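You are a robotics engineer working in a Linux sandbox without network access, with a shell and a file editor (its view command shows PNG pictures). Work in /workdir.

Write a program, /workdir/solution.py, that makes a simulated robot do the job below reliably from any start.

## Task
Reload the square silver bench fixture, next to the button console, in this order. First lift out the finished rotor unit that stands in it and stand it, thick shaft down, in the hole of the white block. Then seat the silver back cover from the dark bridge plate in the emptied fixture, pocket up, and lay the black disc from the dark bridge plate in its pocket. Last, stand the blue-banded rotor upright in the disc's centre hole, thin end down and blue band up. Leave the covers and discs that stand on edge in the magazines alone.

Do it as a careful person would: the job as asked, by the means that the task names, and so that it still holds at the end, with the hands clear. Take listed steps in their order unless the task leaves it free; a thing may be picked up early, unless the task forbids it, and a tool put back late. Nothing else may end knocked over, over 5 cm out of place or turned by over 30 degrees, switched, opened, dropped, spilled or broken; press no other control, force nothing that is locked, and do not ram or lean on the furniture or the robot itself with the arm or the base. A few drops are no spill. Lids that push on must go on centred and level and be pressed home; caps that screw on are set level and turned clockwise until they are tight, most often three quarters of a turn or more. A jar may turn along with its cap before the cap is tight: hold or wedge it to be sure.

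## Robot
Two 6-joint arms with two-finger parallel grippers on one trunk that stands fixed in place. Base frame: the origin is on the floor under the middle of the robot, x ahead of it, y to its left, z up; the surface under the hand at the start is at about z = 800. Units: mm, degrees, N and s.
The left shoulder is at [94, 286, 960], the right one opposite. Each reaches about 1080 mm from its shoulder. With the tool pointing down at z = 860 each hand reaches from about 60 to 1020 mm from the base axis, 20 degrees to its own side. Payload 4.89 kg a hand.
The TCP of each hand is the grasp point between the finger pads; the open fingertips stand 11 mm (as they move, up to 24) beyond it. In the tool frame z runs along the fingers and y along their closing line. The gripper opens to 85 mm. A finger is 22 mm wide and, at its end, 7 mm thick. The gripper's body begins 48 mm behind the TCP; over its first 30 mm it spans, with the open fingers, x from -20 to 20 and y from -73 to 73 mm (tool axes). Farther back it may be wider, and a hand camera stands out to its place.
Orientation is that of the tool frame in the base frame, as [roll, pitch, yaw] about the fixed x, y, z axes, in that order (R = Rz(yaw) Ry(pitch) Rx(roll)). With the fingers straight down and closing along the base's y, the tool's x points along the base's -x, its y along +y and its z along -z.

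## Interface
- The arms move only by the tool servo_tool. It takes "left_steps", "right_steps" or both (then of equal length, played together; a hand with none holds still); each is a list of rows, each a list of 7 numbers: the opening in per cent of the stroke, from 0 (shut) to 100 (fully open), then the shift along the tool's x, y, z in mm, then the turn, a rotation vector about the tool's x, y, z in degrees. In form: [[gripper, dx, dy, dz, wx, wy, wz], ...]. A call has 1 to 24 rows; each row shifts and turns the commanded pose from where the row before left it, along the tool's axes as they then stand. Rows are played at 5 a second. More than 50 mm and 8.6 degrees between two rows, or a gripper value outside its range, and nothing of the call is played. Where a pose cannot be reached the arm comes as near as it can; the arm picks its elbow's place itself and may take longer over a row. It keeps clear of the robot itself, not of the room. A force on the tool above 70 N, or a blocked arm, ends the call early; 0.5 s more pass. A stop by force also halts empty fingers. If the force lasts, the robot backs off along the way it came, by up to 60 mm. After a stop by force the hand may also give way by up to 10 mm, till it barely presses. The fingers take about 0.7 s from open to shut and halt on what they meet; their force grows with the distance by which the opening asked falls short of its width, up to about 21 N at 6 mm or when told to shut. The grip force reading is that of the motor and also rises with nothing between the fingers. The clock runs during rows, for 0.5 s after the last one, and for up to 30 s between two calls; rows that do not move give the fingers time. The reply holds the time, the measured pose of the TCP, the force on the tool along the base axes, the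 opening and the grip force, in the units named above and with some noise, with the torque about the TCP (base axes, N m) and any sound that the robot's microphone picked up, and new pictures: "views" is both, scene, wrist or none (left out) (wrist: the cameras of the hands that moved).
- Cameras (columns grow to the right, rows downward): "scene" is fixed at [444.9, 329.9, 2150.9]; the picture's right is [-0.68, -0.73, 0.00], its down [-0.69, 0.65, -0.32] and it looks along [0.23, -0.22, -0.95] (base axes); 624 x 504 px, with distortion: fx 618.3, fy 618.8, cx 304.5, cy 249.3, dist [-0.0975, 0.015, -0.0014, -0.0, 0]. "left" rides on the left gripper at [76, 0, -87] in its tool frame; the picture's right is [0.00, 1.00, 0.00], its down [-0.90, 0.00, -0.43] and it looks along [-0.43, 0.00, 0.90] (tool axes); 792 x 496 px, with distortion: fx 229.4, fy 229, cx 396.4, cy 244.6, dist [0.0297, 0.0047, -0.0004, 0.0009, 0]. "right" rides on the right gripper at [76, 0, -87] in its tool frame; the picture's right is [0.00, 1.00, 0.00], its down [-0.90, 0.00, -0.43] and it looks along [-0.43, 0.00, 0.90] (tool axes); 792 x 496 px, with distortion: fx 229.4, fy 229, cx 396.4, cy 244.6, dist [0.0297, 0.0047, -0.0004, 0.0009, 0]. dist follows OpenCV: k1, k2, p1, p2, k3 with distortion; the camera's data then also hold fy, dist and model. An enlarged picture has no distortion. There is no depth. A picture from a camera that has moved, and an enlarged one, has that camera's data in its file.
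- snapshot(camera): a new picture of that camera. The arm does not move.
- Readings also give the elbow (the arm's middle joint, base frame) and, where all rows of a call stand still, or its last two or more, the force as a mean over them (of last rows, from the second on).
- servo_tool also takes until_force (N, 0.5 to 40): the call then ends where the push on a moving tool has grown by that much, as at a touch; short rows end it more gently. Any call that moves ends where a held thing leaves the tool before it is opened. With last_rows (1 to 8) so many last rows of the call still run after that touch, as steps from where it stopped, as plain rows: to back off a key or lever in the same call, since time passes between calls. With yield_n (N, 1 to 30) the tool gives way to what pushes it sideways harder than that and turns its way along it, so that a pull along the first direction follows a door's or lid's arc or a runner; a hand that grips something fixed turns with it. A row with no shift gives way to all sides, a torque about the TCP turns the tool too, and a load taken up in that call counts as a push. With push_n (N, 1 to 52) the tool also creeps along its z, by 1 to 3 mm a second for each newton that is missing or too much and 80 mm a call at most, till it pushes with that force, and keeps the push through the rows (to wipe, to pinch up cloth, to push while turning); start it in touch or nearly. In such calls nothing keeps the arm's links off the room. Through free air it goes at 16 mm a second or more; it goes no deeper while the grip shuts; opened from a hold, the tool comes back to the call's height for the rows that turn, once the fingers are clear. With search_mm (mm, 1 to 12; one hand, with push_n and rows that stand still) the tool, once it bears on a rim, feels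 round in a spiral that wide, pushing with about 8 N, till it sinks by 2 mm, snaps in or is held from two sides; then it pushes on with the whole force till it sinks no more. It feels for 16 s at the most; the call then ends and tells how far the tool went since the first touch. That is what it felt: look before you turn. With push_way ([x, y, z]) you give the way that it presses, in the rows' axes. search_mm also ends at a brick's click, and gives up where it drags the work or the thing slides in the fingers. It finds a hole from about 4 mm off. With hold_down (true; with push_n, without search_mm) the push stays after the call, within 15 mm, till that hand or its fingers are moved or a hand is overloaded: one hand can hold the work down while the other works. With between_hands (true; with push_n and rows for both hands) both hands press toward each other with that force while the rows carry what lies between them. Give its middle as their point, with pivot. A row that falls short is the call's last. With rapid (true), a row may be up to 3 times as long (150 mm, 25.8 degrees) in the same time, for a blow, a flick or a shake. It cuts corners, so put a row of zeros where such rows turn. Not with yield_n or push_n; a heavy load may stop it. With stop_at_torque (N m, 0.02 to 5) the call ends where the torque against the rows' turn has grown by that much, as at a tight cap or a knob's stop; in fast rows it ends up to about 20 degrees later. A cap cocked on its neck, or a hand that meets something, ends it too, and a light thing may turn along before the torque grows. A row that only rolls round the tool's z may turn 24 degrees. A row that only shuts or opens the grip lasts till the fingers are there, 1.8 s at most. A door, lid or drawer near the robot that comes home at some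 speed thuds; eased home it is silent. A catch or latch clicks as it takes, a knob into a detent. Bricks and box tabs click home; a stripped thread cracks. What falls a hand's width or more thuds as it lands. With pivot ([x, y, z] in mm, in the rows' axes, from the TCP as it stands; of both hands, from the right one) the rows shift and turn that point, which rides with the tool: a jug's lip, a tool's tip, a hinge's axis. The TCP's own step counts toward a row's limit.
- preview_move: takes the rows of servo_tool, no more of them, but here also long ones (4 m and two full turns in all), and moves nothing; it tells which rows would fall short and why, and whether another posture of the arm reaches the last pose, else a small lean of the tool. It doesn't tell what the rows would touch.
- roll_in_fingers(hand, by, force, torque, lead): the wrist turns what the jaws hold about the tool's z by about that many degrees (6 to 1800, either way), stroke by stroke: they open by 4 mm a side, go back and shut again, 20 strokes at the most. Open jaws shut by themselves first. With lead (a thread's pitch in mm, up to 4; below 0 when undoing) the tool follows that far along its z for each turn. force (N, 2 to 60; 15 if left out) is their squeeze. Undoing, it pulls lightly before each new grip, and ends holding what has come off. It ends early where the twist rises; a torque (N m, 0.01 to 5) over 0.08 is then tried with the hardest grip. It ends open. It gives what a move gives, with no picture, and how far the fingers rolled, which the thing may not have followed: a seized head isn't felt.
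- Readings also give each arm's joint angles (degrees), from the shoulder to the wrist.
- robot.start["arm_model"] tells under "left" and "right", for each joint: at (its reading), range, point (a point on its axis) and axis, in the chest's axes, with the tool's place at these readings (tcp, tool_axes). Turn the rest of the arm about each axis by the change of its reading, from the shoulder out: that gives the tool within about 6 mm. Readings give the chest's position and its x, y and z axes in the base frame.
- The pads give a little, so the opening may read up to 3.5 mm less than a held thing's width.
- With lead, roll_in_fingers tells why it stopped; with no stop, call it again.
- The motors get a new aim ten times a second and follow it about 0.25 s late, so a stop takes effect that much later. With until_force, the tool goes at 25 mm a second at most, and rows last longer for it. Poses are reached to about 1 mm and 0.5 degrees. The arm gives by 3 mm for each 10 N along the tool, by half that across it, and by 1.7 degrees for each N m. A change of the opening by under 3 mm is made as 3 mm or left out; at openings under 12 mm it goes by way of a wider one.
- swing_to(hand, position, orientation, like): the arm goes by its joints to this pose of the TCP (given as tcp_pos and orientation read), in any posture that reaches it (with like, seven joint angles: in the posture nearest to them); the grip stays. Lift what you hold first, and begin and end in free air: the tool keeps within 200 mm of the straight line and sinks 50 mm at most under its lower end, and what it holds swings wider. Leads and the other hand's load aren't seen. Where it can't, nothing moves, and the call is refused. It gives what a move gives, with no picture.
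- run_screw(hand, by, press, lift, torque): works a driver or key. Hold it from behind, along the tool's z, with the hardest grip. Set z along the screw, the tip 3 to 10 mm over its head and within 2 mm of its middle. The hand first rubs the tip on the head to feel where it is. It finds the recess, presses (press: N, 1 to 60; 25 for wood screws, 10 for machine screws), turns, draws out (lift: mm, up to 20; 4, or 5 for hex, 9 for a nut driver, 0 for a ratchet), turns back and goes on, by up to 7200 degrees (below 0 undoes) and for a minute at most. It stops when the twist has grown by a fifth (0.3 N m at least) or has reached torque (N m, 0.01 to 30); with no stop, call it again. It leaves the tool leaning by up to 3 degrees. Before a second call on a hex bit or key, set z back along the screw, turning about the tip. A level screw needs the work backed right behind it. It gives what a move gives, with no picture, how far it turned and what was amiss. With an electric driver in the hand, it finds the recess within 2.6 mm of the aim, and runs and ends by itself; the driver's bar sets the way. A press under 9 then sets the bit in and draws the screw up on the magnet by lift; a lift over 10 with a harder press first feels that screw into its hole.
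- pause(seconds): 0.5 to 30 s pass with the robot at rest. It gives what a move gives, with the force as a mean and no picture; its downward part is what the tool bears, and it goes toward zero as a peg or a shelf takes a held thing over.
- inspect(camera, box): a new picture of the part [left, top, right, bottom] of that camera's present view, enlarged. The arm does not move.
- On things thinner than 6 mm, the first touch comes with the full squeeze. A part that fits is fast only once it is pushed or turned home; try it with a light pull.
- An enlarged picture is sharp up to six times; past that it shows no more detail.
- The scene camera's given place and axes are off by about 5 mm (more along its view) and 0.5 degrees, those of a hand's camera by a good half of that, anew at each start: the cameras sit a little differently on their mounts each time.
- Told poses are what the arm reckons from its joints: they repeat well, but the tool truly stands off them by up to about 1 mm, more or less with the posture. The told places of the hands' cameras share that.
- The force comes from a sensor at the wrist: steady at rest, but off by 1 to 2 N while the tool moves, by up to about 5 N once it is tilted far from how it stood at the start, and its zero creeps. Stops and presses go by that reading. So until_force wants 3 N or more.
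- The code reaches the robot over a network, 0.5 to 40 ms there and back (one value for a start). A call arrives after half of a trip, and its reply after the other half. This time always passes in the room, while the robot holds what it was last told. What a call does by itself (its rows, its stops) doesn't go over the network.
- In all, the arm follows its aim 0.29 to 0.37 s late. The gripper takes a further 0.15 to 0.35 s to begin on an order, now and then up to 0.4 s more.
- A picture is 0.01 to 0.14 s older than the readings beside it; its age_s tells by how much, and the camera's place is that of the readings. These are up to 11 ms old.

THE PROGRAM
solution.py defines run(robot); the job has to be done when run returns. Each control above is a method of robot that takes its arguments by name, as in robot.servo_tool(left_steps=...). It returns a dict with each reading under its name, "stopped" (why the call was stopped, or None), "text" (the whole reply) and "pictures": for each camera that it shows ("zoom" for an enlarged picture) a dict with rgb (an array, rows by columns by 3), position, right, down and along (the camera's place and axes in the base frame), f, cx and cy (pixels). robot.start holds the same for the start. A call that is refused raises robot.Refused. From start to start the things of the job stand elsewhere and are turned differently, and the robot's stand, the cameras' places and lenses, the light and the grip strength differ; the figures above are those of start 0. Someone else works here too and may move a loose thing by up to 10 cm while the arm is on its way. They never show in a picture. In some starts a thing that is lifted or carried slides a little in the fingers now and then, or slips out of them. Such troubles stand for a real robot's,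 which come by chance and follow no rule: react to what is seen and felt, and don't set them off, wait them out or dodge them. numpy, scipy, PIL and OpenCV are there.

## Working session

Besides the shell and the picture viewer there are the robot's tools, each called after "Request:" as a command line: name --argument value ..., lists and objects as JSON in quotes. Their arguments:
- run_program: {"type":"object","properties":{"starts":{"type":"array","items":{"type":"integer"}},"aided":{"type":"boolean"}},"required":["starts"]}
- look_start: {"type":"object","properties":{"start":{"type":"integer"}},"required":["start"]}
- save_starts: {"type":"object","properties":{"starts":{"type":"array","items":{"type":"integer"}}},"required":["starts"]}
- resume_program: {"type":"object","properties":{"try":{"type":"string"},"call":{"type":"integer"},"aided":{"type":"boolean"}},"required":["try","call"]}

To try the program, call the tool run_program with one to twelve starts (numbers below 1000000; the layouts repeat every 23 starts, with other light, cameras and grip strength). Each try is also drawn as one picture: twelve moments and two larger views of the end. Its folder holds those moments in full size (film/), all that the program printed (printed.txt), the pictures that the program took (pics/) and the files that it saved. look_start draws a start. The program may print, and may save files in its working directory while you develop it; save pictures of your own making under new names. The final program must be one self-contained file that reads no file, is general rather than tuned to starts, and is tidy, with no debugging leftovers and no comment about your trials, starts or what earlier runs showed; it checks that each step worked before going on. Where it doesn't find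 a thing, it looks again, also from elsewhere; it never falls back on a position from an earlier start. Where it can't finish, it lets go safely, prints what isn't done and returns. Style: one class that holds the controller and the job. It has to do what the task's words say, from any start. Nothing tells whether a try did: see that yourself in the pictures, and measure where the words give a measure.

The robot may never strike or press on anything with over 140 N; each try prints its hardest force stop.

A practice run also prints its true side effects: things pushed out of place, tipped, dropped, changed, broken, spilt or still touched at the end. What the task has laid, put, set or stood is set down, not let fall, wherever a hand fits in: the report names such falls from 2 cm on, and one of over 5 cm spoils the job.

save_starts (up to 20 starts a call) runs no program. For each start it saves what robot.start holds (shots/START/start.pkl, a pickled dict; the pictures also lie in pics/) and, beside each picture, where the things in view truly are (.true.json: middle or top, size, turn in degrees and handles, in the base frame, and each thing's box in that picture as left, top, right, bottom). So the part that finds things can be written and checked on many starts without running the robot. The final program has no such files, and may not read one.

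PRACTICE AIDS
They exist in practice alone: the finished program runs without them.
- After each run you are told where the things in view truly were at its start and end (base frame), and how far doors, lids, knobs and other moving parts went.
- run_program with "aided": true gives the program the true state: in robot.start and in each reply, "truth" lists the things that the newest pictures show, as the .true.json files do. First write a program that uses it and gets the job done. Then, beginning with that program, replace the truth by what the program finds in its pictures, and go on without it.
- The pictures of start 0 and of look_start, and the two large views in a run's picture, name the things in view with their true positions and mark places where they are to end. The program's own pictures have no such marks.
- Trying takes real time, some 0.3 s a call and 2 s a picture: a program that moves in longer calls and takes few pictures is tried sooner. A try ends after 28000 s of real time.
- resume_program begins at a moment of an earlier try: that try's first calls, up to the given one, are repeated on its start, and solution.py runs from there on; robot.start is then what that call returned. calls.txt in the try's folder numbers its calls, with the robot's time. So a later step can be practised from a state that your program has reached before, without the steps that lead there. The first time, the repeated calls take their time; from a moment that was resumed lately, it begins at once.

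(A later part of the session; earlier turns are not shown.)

```bash
cd /workdir/dev; export OMP_NUM_THREADS=1; timeout 500 python3 off.py $(seq 0 22) 2>&1 | cut -c1-110 | uniq
```

```text
0  | unit l -15,65,0 > -51,65 | cover l 1,20,0 > 0,20 | disc l -4,0,0 > -15,0 | rotor r 5,21,-13 > 0,21 | roto
1  | unit r 30,65,0 > 27,65 | cover l -38,40,0 > 0,40 | disc l 34,24,0 > 30,24 | rotor r 0,13,0 > 0,13 | rotor
2  | unit r 30,65,0 > 22,65 | cover l -22,8,0 > 0,8 | disc l 1,0,0 > 0,0 | rotor l 0,29,0 > 0,29 | rotor l 0,-
3  | unit r 30,65,0 > 45,65 | cover l 12,28,0 > 0,28 | disc l -15,0,0 > -15,0 | rotor r 0,21,0 > 0,21 | rotor 
4  | unit r 15,65,0 > 12,65 | cover l -40,28,0 > 0,28 | disc l -23,0,0 > -30,0 | rotor l 0,21,0 > 0,21 | rotor
5  | unit r 30,65,0 > 28,65 | cover l 33,44,0 > 0,44 | disc l -7,4,0 > -15,4 | rotor l 0,37,0 > 0,37 | rotor l
6  | unit r 30,65,0 > 20,65 | cover l -3,20,0 > 0,20 | disc l -6,20,0 > -15,20 | rotor r 0,13,0 > 0,13 | rotor
7  | unit r 30,65,0 > 30,65 | cover l 3,32,0 > 0,32 | disc l -12,0,0 > -15,0 | rotor r 0,13,0 > 0,13 | rotor l
8  | unit r 30,65,0 > 20,65 | cover l 37,44,0 > 0,44 | disc l -25,4,0 > -30,4 | rotor r 0,21,0 > 0,21 | rotor 
9  | unit r 30,65,0 > 51,65 | cover l -18,40,0 > 0,40 | disc l -12,0,0 > -15,0 | rotor r 0,37,0 > 0,37 | rotor
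10  | unit r 30,65,0 > 23,65 | cover l 20,0,0 > 0,0 | disc l -3,0,0 > 0,0 | rotor r 0,21,0 > 0,21 | rotor l 0,
11  | unit r 30,65,0 > 19,65 | cover l -49,28,0 > 0,28 | disc l -17,0,0 > -15,0 | rotor r 0,29,0 > 0,29 | roto
12  | unit r 30,65,0 > 20,65 | cover l 9,40,0 > 0,40 | disc l 3,20,0 > 0,20 | rotor r 0,29,0 > 0,29 | rotor l 
13  | unit r 30,65,0 > 20,65 | cover l 8,40,0 > 0,40 | disc l 26,36,0 > 15,36 | rotor r 0,13,0 > 0,13 | rotor 
14  | unit r 30,65,0 > 36,65 | cover l 24,40,0 > 0,40 | disc l -8,0,0 > -15,0 | rotor r 0,21,0 > 0,21 | rotor 
15  | unit l -15,65,0 > -59,65 | cover l 32,0,0 > 0,0 | disc l -20,4,0 > -30,4 | rotor r 0,13,0 > 0,13 | rotor
16  | unit r 30,65,0 > 31,65 | cover l 4,36,0 > 0,36 | disc l -21,0,0 > -30,0 | rotor r 0,21,0 > 0,21 | rotor 
17  | unit r 30,65,0 > 28,65 | cover l -6,8,0 > 0,8 | disc l -8,0,0 > -15,0 | rotor r 0,29,0 > 0,29 | rotor l 
18  | unit r 30,65,0 > 20,65 | cover l 45,44,0 > 0,44 | disc l -12,0,0 > -15,0 | rotor r 0,21,0 > 0,21 | rotor
19  | unit r 30,65,0 > 20,65 | cover l -30,36,0 > 0,36 | disc l -10,8,0 > -15,8 | rotor r 0,21,0 > 0,21 | roto
20  | unit r 30,65,0 > 33,65 | cover l -43,8,0 > 0,8 | disc l -3,0,0 > 0,0 | rotor r 0,21,0 > 0,21 | rotor l 0
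21  | unit r 15,65,0 > 21,65 | cover l -79,32,0 > -90,32 | disc l 2,4,0 > 0,4 | rotor l 0,21,0 > 0,21 | rotor 
22  | unit l 15,65,0 > -56,65 | cover l -35,40,0 > 0,40 | disc l -4,0,0 > -15,0 | rotor l 0,21,0 > 0,21 | roto
```

```bash
cd /workdir && ls && wc -l src.py && sed -n 1,330p src.py
```

```text
__pycache__
dev
mk.sh
pics
runs
shots
solution.py
src.py
start0
tab.py
1251 src.py
"""Reload the bench fixture: unit into the white block, then cover, disc and rotor into the fixture.

Things are located by fitting models of their edges to enlarged pictures: roughly from the scene
camera, then exactly from a hand's camera. What a hand holds is measured again before it is set in,
and a step counts only once the thing is seen in its seat.

Poses are 4 x 4 frames in mm. A thing's frame has its origin at the end that finishes lowest, and z
along its axis.
"""
import itertools

import cv2
import numpy as np
from numpy.linalg import inv, norm
from scipy.ndimage import map_coordinates
from scipy.spatial import cKDTree
from scipy.spatial.transform import Rotation

UP = np.array([0., 0., 1.])
FINGERS_DOWN = np.diag([-1., 1., -1., 1.])
SIDE = {'left': 1, 'right': -1}
BENCH, PLATE = 800., 806.


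def frame(point=(0, 0, 0), yaw=0., pitch=0., roll=0.):
    pose = np.eye(4)
    pose[:3, :3] = Rotation.from_euler('ZYX', [yaw, pitch, roll], degrees=True).as_matrix()
    pose[:3, 3] = point
    return pose


def tool(point, heading=0., tilt=0., lean=0.):
    """A tool pose whose fingers are tilted from straight down toward the heading."""
    return frame(point, heading, -tilt, lean) @ FINGERS_DOWN


def tool_angles(pose):
    return Rotation.from_matrix((pose @ FINGERS_DOWN)[:3, :3]).as_euler('ZYX', degrees=True) * [1, -1, 1]


def apply(pose, points):
    return np.asarray(points, float) @ pose[:3, :3].T + pose[:3, 3]


def shifted(pose, shift):
    pose = pose.copy()
    pose[:3, 3] += shift
    return pose


def backed(pose, distance):
    return shifted(pose, -distance * pose[:3, 2])


def turned(pose, point, degrees):
    """The pose after a turn about a point, given as a rotation vector."""
    turn = np.eye(4)
    turn[:3, :3] = Rotation.from_rotvec(degrees, degrees=True).as_matrix()
    return shifted(turn @ shifted(pose, -point), point)


def direction(vector):
    return np.degrees(np.arctan2(vector[1], vector[0]))


def slant(pose):
    return np.degrees(np.arccos(np.clip(pose[2, 2], -1, 1)))


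def wrapped(degrees):
    return (degrees + 180) % 360 - 180


def grid(step, *spans):
    """Shifts about zero that fill the (low, high) spans."""
    axes = [step * np.arange(np.ceil(low / step), np.floor(high / step) + 1) for low, high in spans]
    return np.stack(np.meshgrid(*axes), -1).reshape(-1, 3)


def fingertip(gap):
    """How far the fingertips stand beyond the TCP."""
    return min(23., np.sqrt(57.1 ** 2 - (gap / 2 - 4.9) ** 2) - 33)


# An edge is a list of samples: point, tangent, and whether its left side is known to be the brighter.
def line(start, end, sign=0, step=2.5):
    span = np.subtract(end, start)
    count = max(1, round(norm(span) / step))
    tangent = span / norm(span) * (sign or 1)
    return np.array([[*(start + span * (i + .5) / count), *tangent, abs(sign)] for i in range(count)])


def ring(radius, z, sign=0, x=0, y=0):
    angles = np.linspace(0, 2 * np.pi, int(12 + 1.8 * radius), endpoint=False)
    way = sign or 1
    return np.array([[x + radius * c, y + radius * s, z, -way * s, way * c, 0, abs(sign)]
                     for c, s in zip(np.cos(angles), np.sin(angles))])


def fourfold(*edges):
    edge = np.vstack(edges)
    turns = [frame(yaw=yaw) for yaw in (0, 90, 180, 270)]
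    return np.vstack([np.c_[apply(turn, edge[:, :3]), apply(turn, edge[:, 3:6]), edge[:, 6]] for turn in turns])


def octagon(foot, top, a=39.5, b=26.5):
    rims = [line((a, -b, z), (a, b, z)) for z in (foot, top)] + [line((a, b, z), (b, a, z)) for z in (foot, top)]
    return fourfold(*rims, line((a, b, foot), (a, b, top)), line((b, a, foot), (b, a, top)))


def bearing(z):
    return np.vstack([ring(6.8, z, -1), ring(9.1, z, 1), ring(11.9, z, -1)])


def pads(gap):
    """The edges of both finger pads in the tool frame."""
    end, root, edges = fingertip(gap) - 2.2, fingertip(gap) - 36.35, []
    for side in (-1, 1):
        face, inner, outer = (side * (gap / 2 + depth) for depth in (.3, 1.7, 7.05))
        edges += [line((11.4, inner, end - 1), (11.4, inner, root), side, 1.5),
                  line((11.4, outer, root), (11.4, outer, end - 6), side, 1.5),
                  line((-10.6, face, end - 3), (-10.6, face, root), 0, 1.5)]
        edges += [line((x, inner, z), (x, outer, z), 0, .6) for x, z in ((11.4, end), (11.4, root), (7.25, root))]
    return np.vstack(edges)


def solid(foot, top, radius=1e4, half=(1e4, 1e4), middle=(0, 0), bore=-1e4):
    """What an upright cylinder and an upright box have in common, less a bore."""
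    return *middle, *half, radius, bore, foot, top


def hand_solids(gap):
    end = fingertip(gap)
    return ([solid(end - 38, end, half=(11.5, 7.3), middle=(0, side * (gap / 2 + 7))) for side in (-1, 1)]
            + [solid(-100, end - 36, half=(19, 22), middle=(0, side * (gap / 2 + 23))) for side in (-1, 1)]
            + [solid(-200, -57, half=(20, 45)), solid(-200, -85, 38)])


def hand_spheres(gap):
    """Spheres (x, y, z, radius) that cover the hand and its camera; the first 16 are on the fingers."""
    end, y = fingertip(gap), gap / 2
    fingers = [(11, y, end, 0), (11, y + 7, end, 0), (11, y + 13, end - 5, 0), (11, y + 13, end - 25, 0)]
    links = [(10, y + 24, end - 50, 8), (10, y / 2 + 43, -60, 8), (10, 62, -80, 10)]
    spheres = [(i * a, j * b, z, r) for a, b, z, r in fingers + links for i in (-1, 1) for j in (-1, 1)]
    spheres += [(x, j * 14, z, 4) for x, z in ((75, -117), (102, -105), (92, -84), (64, -95)) for j in (-1, 1)]
    spheres += [(0, 0, -68, 20), (-44, 0, -95, 18), (-44, 0, -112, 18)] + [(0, 0, z, 40) for z in (-125, -160, -200)]
    return np.array(spheres, float)


# The unit's cap spins freely, so in a hand the unit is known by its round part alone, the 'spindle'.
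SPINDLE_SOLIDS = [solid(0, 56, 9.4), solid(56, 62, 11), solid(62.2, 123.8, 19.6), solid(128.5, 131.5, 37.3)]
SPINDLE_EDGES = [ring(radius, z) for radius, z in (
    (9, 0), (11, 55.8), (19.7, 62), (19.8, 64.4), (19.8, 93), (19.8, 121.6), (19.6, 123.9), (37.4, 128.5))]
SPINDLE_BARRELS = [(9.5, 1, 56), (19.8, 63, 123)]
SOLIDS = {
    'block': [solid(0, 67.1, half=(55, 55), bore=13.4)],
    'fixture': [solid(0, 19.8, half=(56, 56), bore=14)]
               + [solid(20, 27.4, half=(4.8, 20), middle=(x, 0)) for x in (-48, 48)]
               + [solid(20, 27.4, half=(20, 4.8), middle=(0, y)) for y in (-48, 48)],
    'cover': [solid(0, 12.8, 46.5, (39.4, 39.4), bore=6.8), solid(12.8, 21, 46.5, (39.4, 39.4), bore=32),
              solid(21, 23.2, 37.2, bore=32)],
    'disc': [solid(.5, 8.8, 29.7, bore=7.6)],
    'rotor': [solid(0, 2, 4.5), solid(1.8, 24, 6), solid(24, 30, 8.4), solid(30, 36, 12), solid(36.2, 97.8, 19.6),
              solid(98, 104, 10.9), solid(104, 159.7, 9.4)],
    'unit': SPINDLE_SOLIDS + [solid(131.5, 152, 46.5, (39.4, 39.4))],
    'spindle': SPINDLE_SOLIDS + [solid(131.5, 152, 47)],
    'hub': [],
}
EDGES = {name: np.vstack(edges) for name, edges in {
    'block': [ring(13.4, 67.1, -1),
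              fourfold(line((55.3, -55.3, 67.7), (55.3, 55.3, 67.7), 1, 4), line((55.3, -55.3, 0), (55.3, 55.3, 0), 0, 4),
                       line((55.3, 55.3, 0), (55.3, 55.3, 68), 0, 4))],
    'fixture': [ring(14.8, 19.8),
                fourfold(line((56.1, -56, 19.8), (56.1, 56, 19.8)), line((56, -56, .5), (56, 56, .5)),
                         line((43.2, -18, 27.3), (43.2, 18, 27.3)), line((52.9, -18, 27.8), (52.9, 18, 27.8)),
                         ring(2, 20.3, -1, 48, 48), ring(1.5, 27.6, -1, 48, 0))],
    'cover': [octagon(0, 21), ring(37.3, 24), ring(32, 23.1), bearing(12.8), ring(13.9, 12.8)],
    'disc': [ring(29.8, 8.6, -1), ring(30, .5, -1), ring(9.1, 8.9, 1), ring(7.7, 8.9, -1)],
    'hub': [ring(9.1, 8.9, 1), ring(7.7, 8.9, -1)],
    'rotor': [ring(radius, z) for radius, z in (
        (4.5, 0), (6.1, 1.8), (8.4, 24), (12, 30), (19.3, 36), (19.7, 38.3), (19.8, 67), (19.6, 98), (10.9, 104.2),
        (9.5, 108.4), (9.5, 118.4), (9.4, 159.7))],
    'unit': SPINDLE_EDGES + [octagon(131.5, 152.5)],
    'spindle': SPINDLE_EDGES,
}.items()}
BARRELS = {'rotor': [(6, 1.5, 24), (19.8, 37, 97), (9.5, 104, 159)], 'disc': [(30, .6, 8.4)],
           'unit': SPINDLE_BARRELS, 'spindle': SPINDLE_BARRELS}
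BLUE_BAND = (0, 0, 113)
SIZE = {'block': (78, 68), 'fixture': (79, 28), 'cover': (48, 24), 'disc': (30, 9), 'rotor': (20, 160),
        'unit': (48, 160)}
LEAST_MATCH = {'block': .5, 'fixture': .35, 'cover': .4, 'disc': .45, 'rotor': .27, 'unit': .34,
               'spindle': .3, 'hub': .62, 'pads': .4}
SHAFTS = ('unit', 'rotor')
LYING = {'unit': (77, 27), 'rotor': (90, 20)}   # slant, and height of the middle over the surface

# The station in the fixture's frame: console, stop button, rack and tray, and the indexing machine.
FURNITURE = [solid(0, 52, half=(66, 162), middle=(0, -258)), solid(0, 80, half=(32, 32), middle=(12, -380)),
             solid(0, 32, half=(85, 210), middle=(5, -660)), solid(0, 500, half=(320, 330), middle=(800, 650)),
             solid(0, 500, half=(320, 300), middle=(640, 720))]
PLATE_EDGE, CLEAR_STRIP = 250, 160
WORK_AREA = (-200, 560), (-560, 400)

# Each step: what centres the thing; its foot's height in that; the depth of the way in; from how far over
# the seat it may be let go; the push that ends the way in; its width; and the opening to take it with.
STEPS = {
    'unit': dict(base='block', seat=6, depth=62, slack=14, push=10, width=39.5, opening=64),
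    'cover': dict(base='fixture', seat=20, depth=8, slack=5, push=6, width=80, opening=85),
    'disc': dict(base='cover', seat=13, depth=11, slack=15, push=4, width=60, opening=76),
    'rotor': dict(base='cover', seat=-2, depth=26, slack=8, push=12, width=39.5, opening=55),
}
UNDER = {'unit': ['block'], 'cover': ['fixture'], 'disc': ['cover', 'fixture'], 'rotor': ['disc', 'cover', 'fixture']}


class FixtureReloader:
    """A RuntimeError ends one attempt at a step; a LookupError ends the job."""

    def __init__(self, robot):
        self.robot = robot
        self.reading = robot.start
        self.lens = robot.start['pictures']
        self.shoulder = {hand: np.add(robot.start['chest position'], robot.start['arm_model'][hand]['point'][0])
                         for hand in SIDE}
        self.mount = {}
        for camera, view in self.lens.items():
            pose = np.vstack([np.c_[view['right'], view['down'], view['along'], view['position']], [0, 0, 0, 1]])
            self.mount[camera] = inv(self.tcp(camera)) @ pose if camera in SIDE else pose
        self.opening = {hand: 85. for hand in SIDE}
        self.at = {}        # where the things that no hand holds were last seen
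        self.held = None    # hand, name, and the thing's pose in the tool frame
        self.pictures = {}  # those taken since the last move

    # The job

    def run(self):
        left = list(STEPS)
        try:
            self.get_ready()
            while left:
                self.bring(left[0])
                left.pop(0)
            left = ['unit']
            self.bring('unit')
            print('Done: the unit stands in the block; cover, disc and rotor are in the fixture.')
        except (LookupError, RuntimeError, self.robot.Refused) as trouble:
            print(f'Not done ({trouble}): ' + ', '.join(f'{name} into {UNDER[name][0]}' for name in left))
        self.finish()

    def get_ready(self):
        for hand in SIDE:
            self.park(hand)
            self.calibrate(hand)
        seen_from_above = self.find('unit')
        self.at['fixture'] = frame([*self.at['unit'][:2, 3], BENCH])
        self.survey('fixture')
        error = (self.at['fixture'] - self.at['unit'])[:3, 3] + 4 * UP
        if seen_from_above:
            self.mount['scene'] = shifted(self.mount['scene'], error)
        self.at['unit'] = shifted(self.at['unit'], error)
        for name in ('block', 'rotor', 'cover', 'disc'):
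            self.find(name)

    def bring(self, name):
        """Works on one step until the thing is seen in its seat."""
        base, below = STEPS[name]['base'], UNDER[name][0]
        troubled = False
        for _ in range(12):
            try:
                if troubled:
                    self.set_aside()
                    self.review(name)
                elif base not in STEPS and not self.seated(name):
                    self.survey(base)
                hand = self.survey(name)
                if self.in_base(name):
                    self.look(hand, base)
                    if base in STEPS and not self.seated(base):
                        self.bring(base)
                        continue
                    if self.seated(name):
                        self.at[name] = self.seat(name) if name in SHAFTS else self.at[name]
                        return
                elif troubled:
                    (self.bring if below in STEPS else self.survey)(below)
                troubled = False
                self.move(name)
            except (RuntimeError, self.robot.Refused) as trouble:
                print(f'{name}: {trouble}; trying again')
                troubled = True
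        raise LookupError(f'the {name} would not go in')

    def move(self, name):
        """Takes the thing to its seat or, where no grip allows that, to where it can be taken anew."""
        plan = self.plan(name, self.at[name], self.seats(name), True)
        rearing = name == 'unit' and self.plan_rearing(self.at[name])
        if plan:
            self.pick(name, *plan[1:])
            self.insert()
        elif rearing:
            self.stand_up(*rearing[1:])
        elif name == 'disc' and self.in_base(name):
            self.centre_disc()
        else:
            rests = self.rests(name)
            plan = self.plan(name, self.at[name], rests, False)
            if plan:
                self.pick(name, *plan[1:])
                self.lay_down(rests)
            else:
                self.drag(name)

    def review(self, name):
        """Looks again for the loose things that may have been moved, other than the one in work."""
        for other in ('block', 'rotor', 'cover', 'disc'):
            if other != name and not self.seated(other):
                self.find(other)

    def finish(self):
        for action in (self.set_aside, self.put_down_here, lambda: self.park('left'), lambda: self.park('right')):
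            try:
                action()
            except (LookupError, RuntimeError, self.robot.Refused) as trouble:
                print(f'While clearing the hands: {trouble}')

    def seat(self, name):
        base = self.at[STEPS[name]['base']]
        return frame(base[:3, 3] + STEPS[name]['seat'] * UP, direction(base[:, 0]))

    def in_base(self, name):
        return name in STEPS and norm(self.at[name][:2, 3] - self.seat(name)[:2, 3]) < 25
```

```bash
cd /workdir && sed -n 330,780p src.py
```

```text
    def seated(self, name):
        if not self.in_base(name):
            return False
        error = self.at[name][:3, 3] - self.seat(name)[:3, 3]
        aside, high, tilt = {'unit': (18, 6, 10), 'cover': (5, 3, 3), 'disc': (4, 3, 3), 'rotor': (7, 4, 7)}[name]
        return norm(error[:2]) < aside and abs(error[2]) < high and slant(self.at[name]) < tilt

    # Taking and setting down

    def close_on(self, name, hand, grip, opening):
        """Goes in front of the thing, measures it once more, and shuts the fingers on it."""
        standoff = self.standoff(name, self.at[name])
        self.opening[hand] = opening
        self.travel(hand, backed(self.at[name] @ grip, standoff))
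        if not self.look(hand, name, exact=True):
            raise RuntimeError('it has been moved')
        pose = self.at[name] @ grip
        self.settle(hand, backed(pose, standoff))
        if not self.follow(hand, pose, 5, until_force=8):
            self.settle(hand, pose)
        elif norm(self.tcp(hand)[:3, 3] - pose[:3, 3]) > 8:
            self.follow(hand, backed(pose, standoff), 10)
            raise RuntimeError('the fingers met something')
        self.fingers(hand, 0)

    def pick(self, name, hand, grip):
        step = STEPS[name]
        self.close_on(name, hand, grip, step['opening'])
        self.held = hand, name, inv(self.tcp(hand)) @ self.at.pop(name)
        planned = self.middle(name, self.held_pose())
        if (abs(self.gap(hand) - step['width']) > 5 or not self.check_hold()
                or norm(self.middle(name, self.held_pose()) - planned) > 10):
            self.release()
            raise RuntimeError('the grip missed')
        lifts = [self.within_reach(hand, shifted(self.tcp(hand), rise * UP)) for rise in range(25, 135, 10)]
        rooms = [self.room(hand, lift, self.obstacles(), self.gap(hand), self.held) for lift in lifts]
        free = (lift for lift, room, above in zip(lifts, rooms, rooms[1:]) if room > (8 if above < room + 2 else 22))
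        self.go(hand, next(free, lifts[-1]), 8)

    def insert(self):
        hand, name, _ = self.held
        step = STEPS[name]
        base, high, low = step['base'], step['depth'] + 35, step['depth'] + 7
        if name == 'unit':
            self.leave_console()
        for nudge in (0, 0, 1.5, -1.5, 0, 3, -3):
            self.travel(hand, self.tool_for(self.landing(self.seats(name), True), high))
            if not self.check_hold():
                raise RuntimeError('it cannot be made out in the hand')
            if not self.look(hand, base) and base == 'block':
                self.leave_console(always=True)
                self.find(base)
                continue
            goal = self.landing(self.seats(name), True)
            self.travel(hand, self.tool_for(goal, high))
            self.follow(hand, self.tool_for(goal, low), 5, until_force=8)
            if self.check_hold() and self.line_up(goal, low, nudge):
                self.check_hold()
                if self.held_pose()[2, 3] - self.seat(name)[2, 3] < step['slack']:
                    self.release()
                    self.at[name] = goal
                    return
            self.go(hand, shifted(self.tcp(hand), (goal[2, 3] + high - self.held_pose()[2, 3]) * UP), 8)
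        raise RuntimeError('it does not go in')

    def line_up(self, goal, low, nudge):
        """Centres the held thing just over its seat and lowers it until it bears; False if the seat is off."""
        hand, name, _ = self.held
        step = STEPS[name]
        before = self.seat(name)
        if not self.look(hand, step['base'], exact=True) and step['base'] == 'block':
            return False
        ahead = frame(yaw=tool_angles(self.tcp(hand))[0])[:3, 0]
        goal = shifted(self.seat(name) @ inv(before) @ goal, nudge * ahead)
        over = self.tool_for(goal, low)
        if norm(self.held_pose()[:3, 3] - goal[:3, 3] - low * UP) > 8 or not self.best_goal(self.held, [(0, goal)], True):
            return False
        self.settle(hand, over)
        if not self.follow(hand, self.tool_for(goal, step['slack'] + 2), 3, until_force=step['push']):
            self.follow(hand, self.tool_for(goal, -7), 1.5, until_force=step['push'])
        return True

    def stand_up(self, hand, grip):
        """Rears the lying unit up by its cap while its foot bears; a hand that carried it level would let it swing."""
        self.close_on('unit', hand, grip, 85)
        for _ in range(2):
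            for pose in self.rearing(self.at['unit'], self.tcp(hand))[1:]:
                self.follow(hand, pose, 8)
            self.at['unit'] = self.tcp(hand) @ inv(grip)
            if not self.look(hand, 'unit'):
                break
        self.fingers(hand, 85)
        self.go(hand, backed(self.tcp(hand), 55), 10)

    def centre_disc(self):
        """Pushes a disc that has caught on the cover's rim toward the middle, so that it sinks into the pocket."""
        disc, obstacles = self.at['disc'], self.obstacles(['disc'] + UNDER['disc'])
        over = apply(self.at['cover'], (0, 0, SIZE['cover'][1] + 1.5 + fingertip(61)))
        poses = [tool(over, direction(disc[:, 2]) + turn) for turn in (-90, 90)]
        options = [(self.strain(hand, [pose], obstacles, 85), hand, pose) for hand in SIDE for pose in poses]
        _, hand, pose = min(options, key=lambda option: 1e3 if option[0] is None else option[0])
        start = shifted(pose, (disc[:3, 3] - over) * [1, 1, 0])
        self.opening[hand] = 85
        self.travel(hand, backed(start, 55))
        self.follow(hand, start, 4, until_force=5)
        self.fingers(hand, 61)
        self.follow(hand, pose, 2, until_force=8)
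        self.fingers(hand, 85)
        self.go(hand, backed(pose, 55), 10)
        self.at['disc'] = self.seat('disc')

    def drag(self, name):
        """Pinches a thing by a shaft or wall and draws it over the surface, out of a place where no grip is to be had."""
        pose, others, everything = self.at[name], self.obstacles([name]), self.obstacles()
        body, middle = self.spheres(name, pose), self.middle(name, pose)
        shifts = []
        for heading, length in itertools.product(range(0, 360, 20), (50, 90, 130)):
            shift = length * frame(yaw=heading)[:3, 0]
            rooms = [self.distance(body + [*(shift * part), 0], others) for part in np.linspace(0, 1, 9)]
            end = middle + shift
            if min(rooms) > min(rooms[0], 10) - 3 and self.surface(end) <= self.surface(middle):
                free = min(self.distance(np.array([[*end, 0]]), others), 100)
                shifts.append((length / 10 - free + max(0, apply(inv(self.station()), end)[0] - 350), shift))
        takings = [(self.strain(hand, [pose @ grip, backed(pose @ grip, 55)], everything, 32), hand, pose @ grip)
                   for grip in self.pinches(name, pose) for hand in SIDE]
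        takings = sorted((taking for taking in takings if taking[0] is not None), key=lambda taking: taking[0])
        for (_, shift), (_, hand, start) in itertools.product(sorted(shifts, key=lambda option: option[0]), takings[:30]):
            way = [shifted(start, shift * part) for part in (.25, .5, .75, 1)]
            if self.strain(hand, way + [backed(way[-1], 55)], others, 32, False) is not None:
                self.opening[hand] = 32
                self.travel(hand, backed(start, 55))
                if not self.follow(hand, start, 4, until_force=8):
                    self.fingers(hand, 0)
                    self.follow(hand, way[-1], 4, until_force=20)
                    self.at[name] = self.tcp(hand) @ inv(start) @ pose
                    self.fingers(hand, 32)
                self.go(hand, backed(self.tcp(hand), 55), 10)
                return
        raise RuntimeError('no hand can get at it')

    def leave_console(self, always=False):
        """Carries the held thing out in front of the fixture, so that its way leads over no button."""
        hand, name, _ = self.held
        here = self.held_pose()[:3, 3]
        front = shifted(self.tcp(hand), (apply(self.station(), (200, 0, 0)) - here) * [1, 1, 0])
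        if (always or apply(inv(self.station()), here)[0] < 60) and self.arm(hand, front) is not None:
            self.travel(hand, front)

    def lay_down(self, rests):
        hand = self.held[0]
        self.travel(hand, self.tool_for(self.landing(rests, False), 70))
        seen = self.check_hold()
        goal = self.landing(rests, False)
        self.travel(hand, self.tool_for(goal, 30 if seen else 70))
        if not self.follow(hand, self.tool_for(goal, 12), 4, until_force=6):
            self.follow(hand, self.tool_for(goal, -15), 1.5, until_force=6)
        self.release()

    def set_aside(self):
        """Puts a held thing on the clear strip: in a pose of rest if the hold allows, else as it hangs."""
        if not self.held:
            return
        hand, name, _ = self.held
        rests = self.rests(name)
        if not rests:
            raise RuntimeError('there is no free place for it')
        if self.best_goal(self.held, rests, False):
            self.lay_down(rests)
        else:
            self.travel(hand, tool([*self.middle(name, rests[0][1])[:2], BENCH + 190], tool_angles(self.tcp(hand))[0]))
            self.put_down_here()

    def put_down_here(self):
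        if self.held:
            hand = self.held[0]
            self.follow(hand, shifted(self.tcp(hand), (BENCH - self.tcp(hand)[2, 3]) * UP), 3, until_force=8)
            self.release()

    def release(self):
        hand, name, _ = self.held
        self.at[name], self.held = self.held_pose(), None
        self.fingers(hand, STEPS[name]['opening'])
        self.follow(hand, self.within_reach(hand, backed(self.tcp(hand), self.standoff(name, self.at[name]))), 10)

    def held_pose(self):
        return self.tcp(self.held[0]) @ self.held[2]

    def tool_for(self, goal, height):
        """The tool pose that has the held thing so high over the goal."""
        return shifted(goal @ inv(self.held[2]), height * UP)

    @staticmethod
    def standoff(name, pose):
        return 90 if name in SHAFTS and slant(pose) < 45 else 55

    # Planning

    def seats(self, name):
        return [(0, self.seat(name) @ frame(yaw=yaw)) for yaw in range(0, 360, 90 if name == 'cover' else 15)]

    def rests(self, name):
        """Free places on the bench from which the thing can be taken to its seat, with their costs."""
        half, obstacles, rests = SIZE[name][1] / 2, self.obstacles([name]), []
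        stances = {'unit': [(0, half), LYING['unit']], 'rotor': [LYING['rotor']]}.get(name, [(0, half)])
        for (tilt, height), y, yaw in itertools.product(stances, (-60, 20, 100, 180), range(0, 360, 45)):
            pose = self.station() @ frame((CLEAR_STRIP, y, height), yaw, tilt) @ frame((0, 0, -half))
            if self.distance(self.spheres(name, pose), obstacles) > 15:
                if name == 'unit' and tilt:
                    plan, detour = self.plan_rearing(pose), 250
                else:
                    plan, detour = self.plan(name, pose, self.seats(name), True, 1), 0
                rests.append(((plan[0] if plan else 200) + detour, pose))
        return rests

    def grips(self, name, pose, seating):
        """Yields a cost and a tool pose in the thing's frame for each way to hold it."""
        if name in SHAFTS:
            down, lying = direction(-pose[2, :2]), slant(pose) > 45
            if name == 'rotor' and seating:
                ways = [(abs(angle - 55) / 2, angle, 84, 0) for angle in (45, 55, 65)]
            elif name == 'rotor':
                ways = [(abs(angle - 90) / 2 + abs(height - 78) + flip / 30, angle, height, flip)
                        for angle in range(55, 142, 8) for height in (78, 86, 66, 54) for flip in (0, 180)]
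            elif lying:
                ways = [(abs(angle - 88) / 2, angle, min(angle + 19, 103), flip)
                        for angle in range(80, 129, 8) for flip in (0, 180) if not seating]
            else:
                ways = [(0, 65, 83, 0), (2, 70, 88, 0)]
            leans = (0, -12, 12, -24, 24, -36, 36) if lying else range(-180, 180, 15)
            for (cost, angle, height, flip), lean, back in itertools.product(ways, leans, (4.5, 9, 14)):
                grip = frame(yaw=down + lean) @ tool((0, 0, height), 0, angle) @ frame((0, 0, -back), flip)
                yield cost + 2 * back + lying * abs(lean) / 2, grip
        else:
            low, lead, turn = (10, 11, 90) if name == 'cover' else (1.8, 8, 15)
            reach = fingertip(STEPS[name]['width'] - 1)
            for tilt, yaw in itertools.product(range(0, 57, 4), range(0, 360, turn)):
                c, s = np.cos(np.radians(tilt)), np.sin(np.radians(tilt))
                point = lead * c * min(1, tilt / 40) - reach * s, 0, low + reach * c + 11 * s
                yield tilt / 2, frame(yaw=yaw) @ tool(point, 0, tilt)

    @staticmethod
    def rearing(pose, start):
        """The tool poses from the start on that turn the unit upright about the rim of its foot."""
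        axis = np.cross(pose[:3, 2], UP) / max(norm(pose[:2, 2]), 1e-6)
        rim = pose[:3, 3] + 9 * np.cross(pose[:3, 2], axis)
        turns = np.linspace(0, slant(pose), int(slant(pose) / 12) + 2)
        return [shifted(turned(start, rim, turn * axis), -turn / 50 * UP) for turn in turns]

    def plan_rearing(self, pose):
        """The cost, hand and grip on the cap that stand the lying unit up where it can be taken, or None."""
        foot, obstacles = pose[:3, 3], self.obstacles(['unit'])
        at_edge = abs(foot[0] - self.station()[0, 3] - PLATE_EDGE) < 25
        if slant(pose) < 45 or at_edge or foot[2] > self.surface(foot) + 14:
            return None
        options = []
        for hand, angle, yaw in itertools.product(SIDE, range(25, 70, 10), range(0, 360, 90)):
            grip = frame(yaw=yaw) @ tool((0, 0, 141), 0, angle)
            way = self.rearing(pose, pose @ grip)
            strain = self.strain(hand, [backed(way[0], 55), *way, backed(way[-1], 55)], obstacles, 85)
            if strain is not None:
                options.append((strain + abs(angle - 40) / 3, hand, grip))
        onward = options and self.plan('unit', self.rearing(pose, pose)[-1], self.seats('unit'), True, 1)
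        return min(((cost + onward[0], *rest) for cost, *rest in options), key=lambda plan: plan[0]) if onward else None

    @staticmethod
    def pinches(name, pose):
        """Tool poses in the thing's frame that take a lying shaft near its end, or the cover by its wall."""
        if name in SHAFTS:
            heights = (8, 16, 130, 150) if name == 'rotor' else (15, 35)
            return [frame(yaw=direction(-pose[2, :2]) + lean) @ tool((0, 0, height), 0, angle) @ frame((0, 0, -15), flip)
                    for height in heights for angle in range(30, 151, 15) for lean in range(-60, 61, 15)
                    for flip in (0, 180)]
        return [frame(yaw=yaw) @ backed(tool((0, y, 16.5 + tilt / 5), 0, tilt), 23)
                for yaw in range(0, 360, 90) for y in (-36, 36) for tilt in range(0, 41, 10) if name == 'cover']

    def plan(self, name, pose, goals, seating, enough=40):
        """The cost, hand and grip that best take the thing from its pose to one of the goals, or None."""
        step = STEPS[name]
        inside = norm(pose[:2, 3] - self.seat(name)[:2, 3]) < 70
        obstacles, everything = self.obstacles([name] + UNDER[name] * int(inside)), self.obstacles([name])
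        standoff = self.standoff(name, pose)
        plans, landings = [], {}
        for cost, grip in sorted(self.grips(name, pose, seating), key=lambda option: option[0]):
            if plans and (len(plans) >= enough or cost > min(plan[0] for plan in plans)):
                break
            taking, hold = pose @ grip, self.aligned(name, inv(grip))
            way = [backed(taking, standoff * part) for part in (0, .5, 1)] + [shifted(taking, 20 * UP)]
            for hand in SIDE:
                strain = self.strain(hand, way, obstacles, step['opening'])
                gaps = step['opening'], step['width']
                if strain is None or min(self.room(hand, taking, everything, gap) for gap in gaps) < 0:
                    continue
                key = hand, (hold.round(2) + 0.).tobytes()
                if key not in landings:
                    landings[key] = self.best_goal((hand, name, hold), goals, seating)
                if landings[key]:
                    plans.append((cost + strain + landings[key][0], hand, grip))
        return min(plans, key=lambda plan: plan[0], default=None)

    def best_goal(self, held, goals, seating, heading=None):
        hand, name, hold = held
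        step = STEPS[name]
        obstacles = self.obstacles([name] + UNDER[name] * seating)
        options = []
        for cost, goal in goals:
            pose = goal @ inv(hold)
            way = [pose, shifted(pose, (step['depth'] * seating + 40) * UP), backed(pose, self.standoff(name, goal))]
            strain = self.strain(hand, way, obstacles, step['opening'], seating)
            if strain is not None:
                swing = 0 if heading is None else abs(wrapped(tool_angles(pose)[0] - heading)) / 8
                options.append((cost + strain + swing, goal))
        return min(options, key=lambda option: option[0], default=None)

    def landing(self, goals, seating):
        best = self.best_goal(self.held, goals, seating, tool_angles(self.tcp(self.held[0]))[0])
        if not best:
            raise RuntimeError('the arm cannot set it down as it is held')
        return best[1]

    def strain(self, hand, way, obstacles, gap, floor=True):
        """A cost for how tight and awkward these tool poses are; None if one cannot be had."""
        room = 1e3
        for pose in way:
            room = min(room, self.room(hand, pose, obstacles, gap, finger_floor=floor))
            if room < 3:
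                return None
        stretched = any(self.arm(hand, pose, 28) is None for pose in way)
        twist = abs(wrapped(tool_angles(way[0])[0] - direction(way[0][:3, 3] - self.shoulder[hand])))
        return 1.5 * max(0, 25 - room) + 6 * stretched + twist / 15

    @staticmethod
    def aligned(name, hold):
        """The nearest hold that is square to the pads and midway between them, with y along the closing line."""
        x, _, z = hold[:3, 2]
        spin = 180 if name in SHAFTS and x > 0 else 0
        return frame(hold[:3, 3] * [1, 0, 1], pitch=direction((z, x))) @ frame(yaw=spin)

    # Keeping clear

    def station(self):
        """The fixture's frame or, before it is found, the middle of the bench ahead of the robot."""
        return self.at.get('fixture', frame((600, 100, BENCH)))

    def surface(self, points):
        return np.where(points[..., 0] > self.station()[0, 3] + PLATE_EDGE - 5, PLATE, BENCH)

    def obstacles(self, skip=()):
        groups = [(SOLIDS[name], pose) for name, pose in self.at.items() if name not in skip]
        groups.append((FURNITURE, self.station()))
        return (np.array([part for parts, _ in groups for part in parts], float),
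                np.array([inv(pose)[:3] for parts, pose in groups for _ in parts]))

    @staticmethod
    def distance(spheres, obstacles):
        parts, into = obstacles
        x, y, z = np.moveaxis(into[:, :, :3] @ spheres[:, :3].T + into[:, :, 3:], 1, 0)
        mx, my, hx, hy, radius, bore, foot, top = parts.T[..., None]
        aside = np.max([abs(x - mx) - hx, abs(y - my) - hy, np.hypot(x, y) - radius, bore - np.hypot(x, y)], 0)
        above = np.maximum(foot - z, z - top)
        outside = np.hypot(np.maximum(aside, 0), np.maximum(above, 0))
        return (outside + np.minimum(np.maximum(aside, above), 0) - spheres[:, 3]).min()

    @staticmethod
    def spheres(name, pose):
        """Points round the rims of a thing, as spheres of no size."""
        angles = np.arange(12) * np.pi / 6
        points = [np.c_[radius * np.cos(angles), radius * np.sin(angles), np.full(12, z)]
                  for *_, radius, _, foot, top in SOLIDS[name] for z in (foot, top)]
        return np.c_[apply(pose, np.vstack(points)), np.zeros(12 * len(points))]

    def arm(self, hand, pose, least_bend=12):
        """Spheres round the wrist and forearm for a tool pose; None if it is out of the arm's easy range."""
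        along, side = pose[:3, 2], SIDE[hand]
        wrist = pose[:3, 3] - 242 * along
        reach = wrist - self.shoulder[hand]
        if norm(reach[:2]) < 250:
            return None
        swing = np.arctan2(reach[1], reach[0]) + side * np.arcsin(134 / norm(reach[:2]))
        out, across = np.array([[np.cos(swing), np.sin(swing), 0], [-np.sin(swing), np.cos(swing), 0]])
        if abs(along @ across) > .93:
            return None
        link = np.cross(along, across) / np.sqrt(1 - (along @ across) ** 2)
        r, z = (reach - 100 * link) @ out, (reach - 100 * link)[2]
        bend = np.arccos(np.clip((r * r + z * z - 425 ** 2 - 392 ** 2) / (2 * 425 * 392), -1, 1))
        if not least_bend < np.degrees(bend) < 150 or np.cross(link, along) @ pose[:3, 1] < -.94:
            return None
        lift = np.arctan2(r, z) - np.arctan2(392 * np.sin(bend), 425 + 392 * np.cos(bend))
        elbow = self.shoulder[hand] + 425 * (np.sin(lift) * out + np.cos(lift) * UP)
        second = wrist - 100 * link
        first = second + 127 * side * across
        middles = [wrist, wrist - 25 * along, second, second - 22 * link, (first + second) / 2, first,
                   first + 25 * side * across, .8 * first + .2 * elbow, .6 * first + .4 * elbow]
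        return np.c_[middles, np.full(len(middles), 46)]

    def room(self, hand, pose, obstacles, gap, held=None, least_bend=12, finger_floor=True):
        """The clearance of arm, hand and load at a tool pose. The fingertips need only stay off the surface."""
        links = self.arm(hand, pose, least_bend)
        if links is None:
            return -1e3
        spheres = hand_spheres(gap)
        spheres[:, :3] = apply(pose, spheres[:, :3])
        spheres = np.vstack([spheres, links] + ([self.spheres(held[1], pose @ held[2])] if held else []))
        height = spheres[:, 2] - spheres[:, 3] - self.surface(spheres)
        if finger_floor and height[:16].min() < -1.5:
            return -1.
        return min(self.distance(spheres, obstacles), height[16:].min())

    def drawn_in(self, hand, pose, distance):
        inward = (self.shoulder[hand] - pose[:3, 3]) * [1, 1, 0]
        return shifted(pose, inward * distance / norm(inward))

    def within_reach(self, hand, pose):
        """The pose, drawn toward the shoulder if the arm falls short of it."""
        nearer = (self.drawn_in(hand, pose, distance) for distance in range(0, 200, 5))
        return next((near for near in nearer if self.arm(hand, near, 9) is not None), pose)

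    # Moving

    def tcp(self, hand):
        roll, pitch, yaw = self.reading[hand + '_orientation']
        return frame(self.reading[hand + '_tcp_pos'], yaw, pitch, roll)

    def gap(self, hand):
        return self.reading[hand + '_finger_gap']

    def servo(self, hand, rows, **options):
        """Plays the rows and tells whether they were stopped. Raises if the held thing is lost."""
        self.pictures = {}
        for first in range(0, len(rows), 24):
            self.reading = self.robot.servo_tool(**{hand + '_steps': rows[first:first + 24]}, **options)
            stopped = self.reading['stopped'] or ''
            if self.held and self.held[0] == hand and ('left the tool' in stopped or self.gap(hand) < 4):
                self.reading = self.robot.pause(seconds=2)
                if self.gap(hand) < STEPS[self.held[1]]['width'] - 5:
                    self.release()
                    raise RuntimeError('it slipped out of the fingers')
            if stopped:
                return True
        return False

    def fingers(self, hand, opening):
        self.opening[hand] = opening
        for count in (1, 2):
            self.servo(hand, [[opening / .85, 0, 0, 0, 0, 0, 0]] * count)

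    def between(self, hand, start, end, step, turn):
        """Poses from start to end, with the hand rolling the way that keeps its last joint in range."""
        angles = []
        for pose in (start, end):
            ahead = direction(pose[:3, 3] - self.shoulder[hand]) + 12 * SIDE[hand]
```

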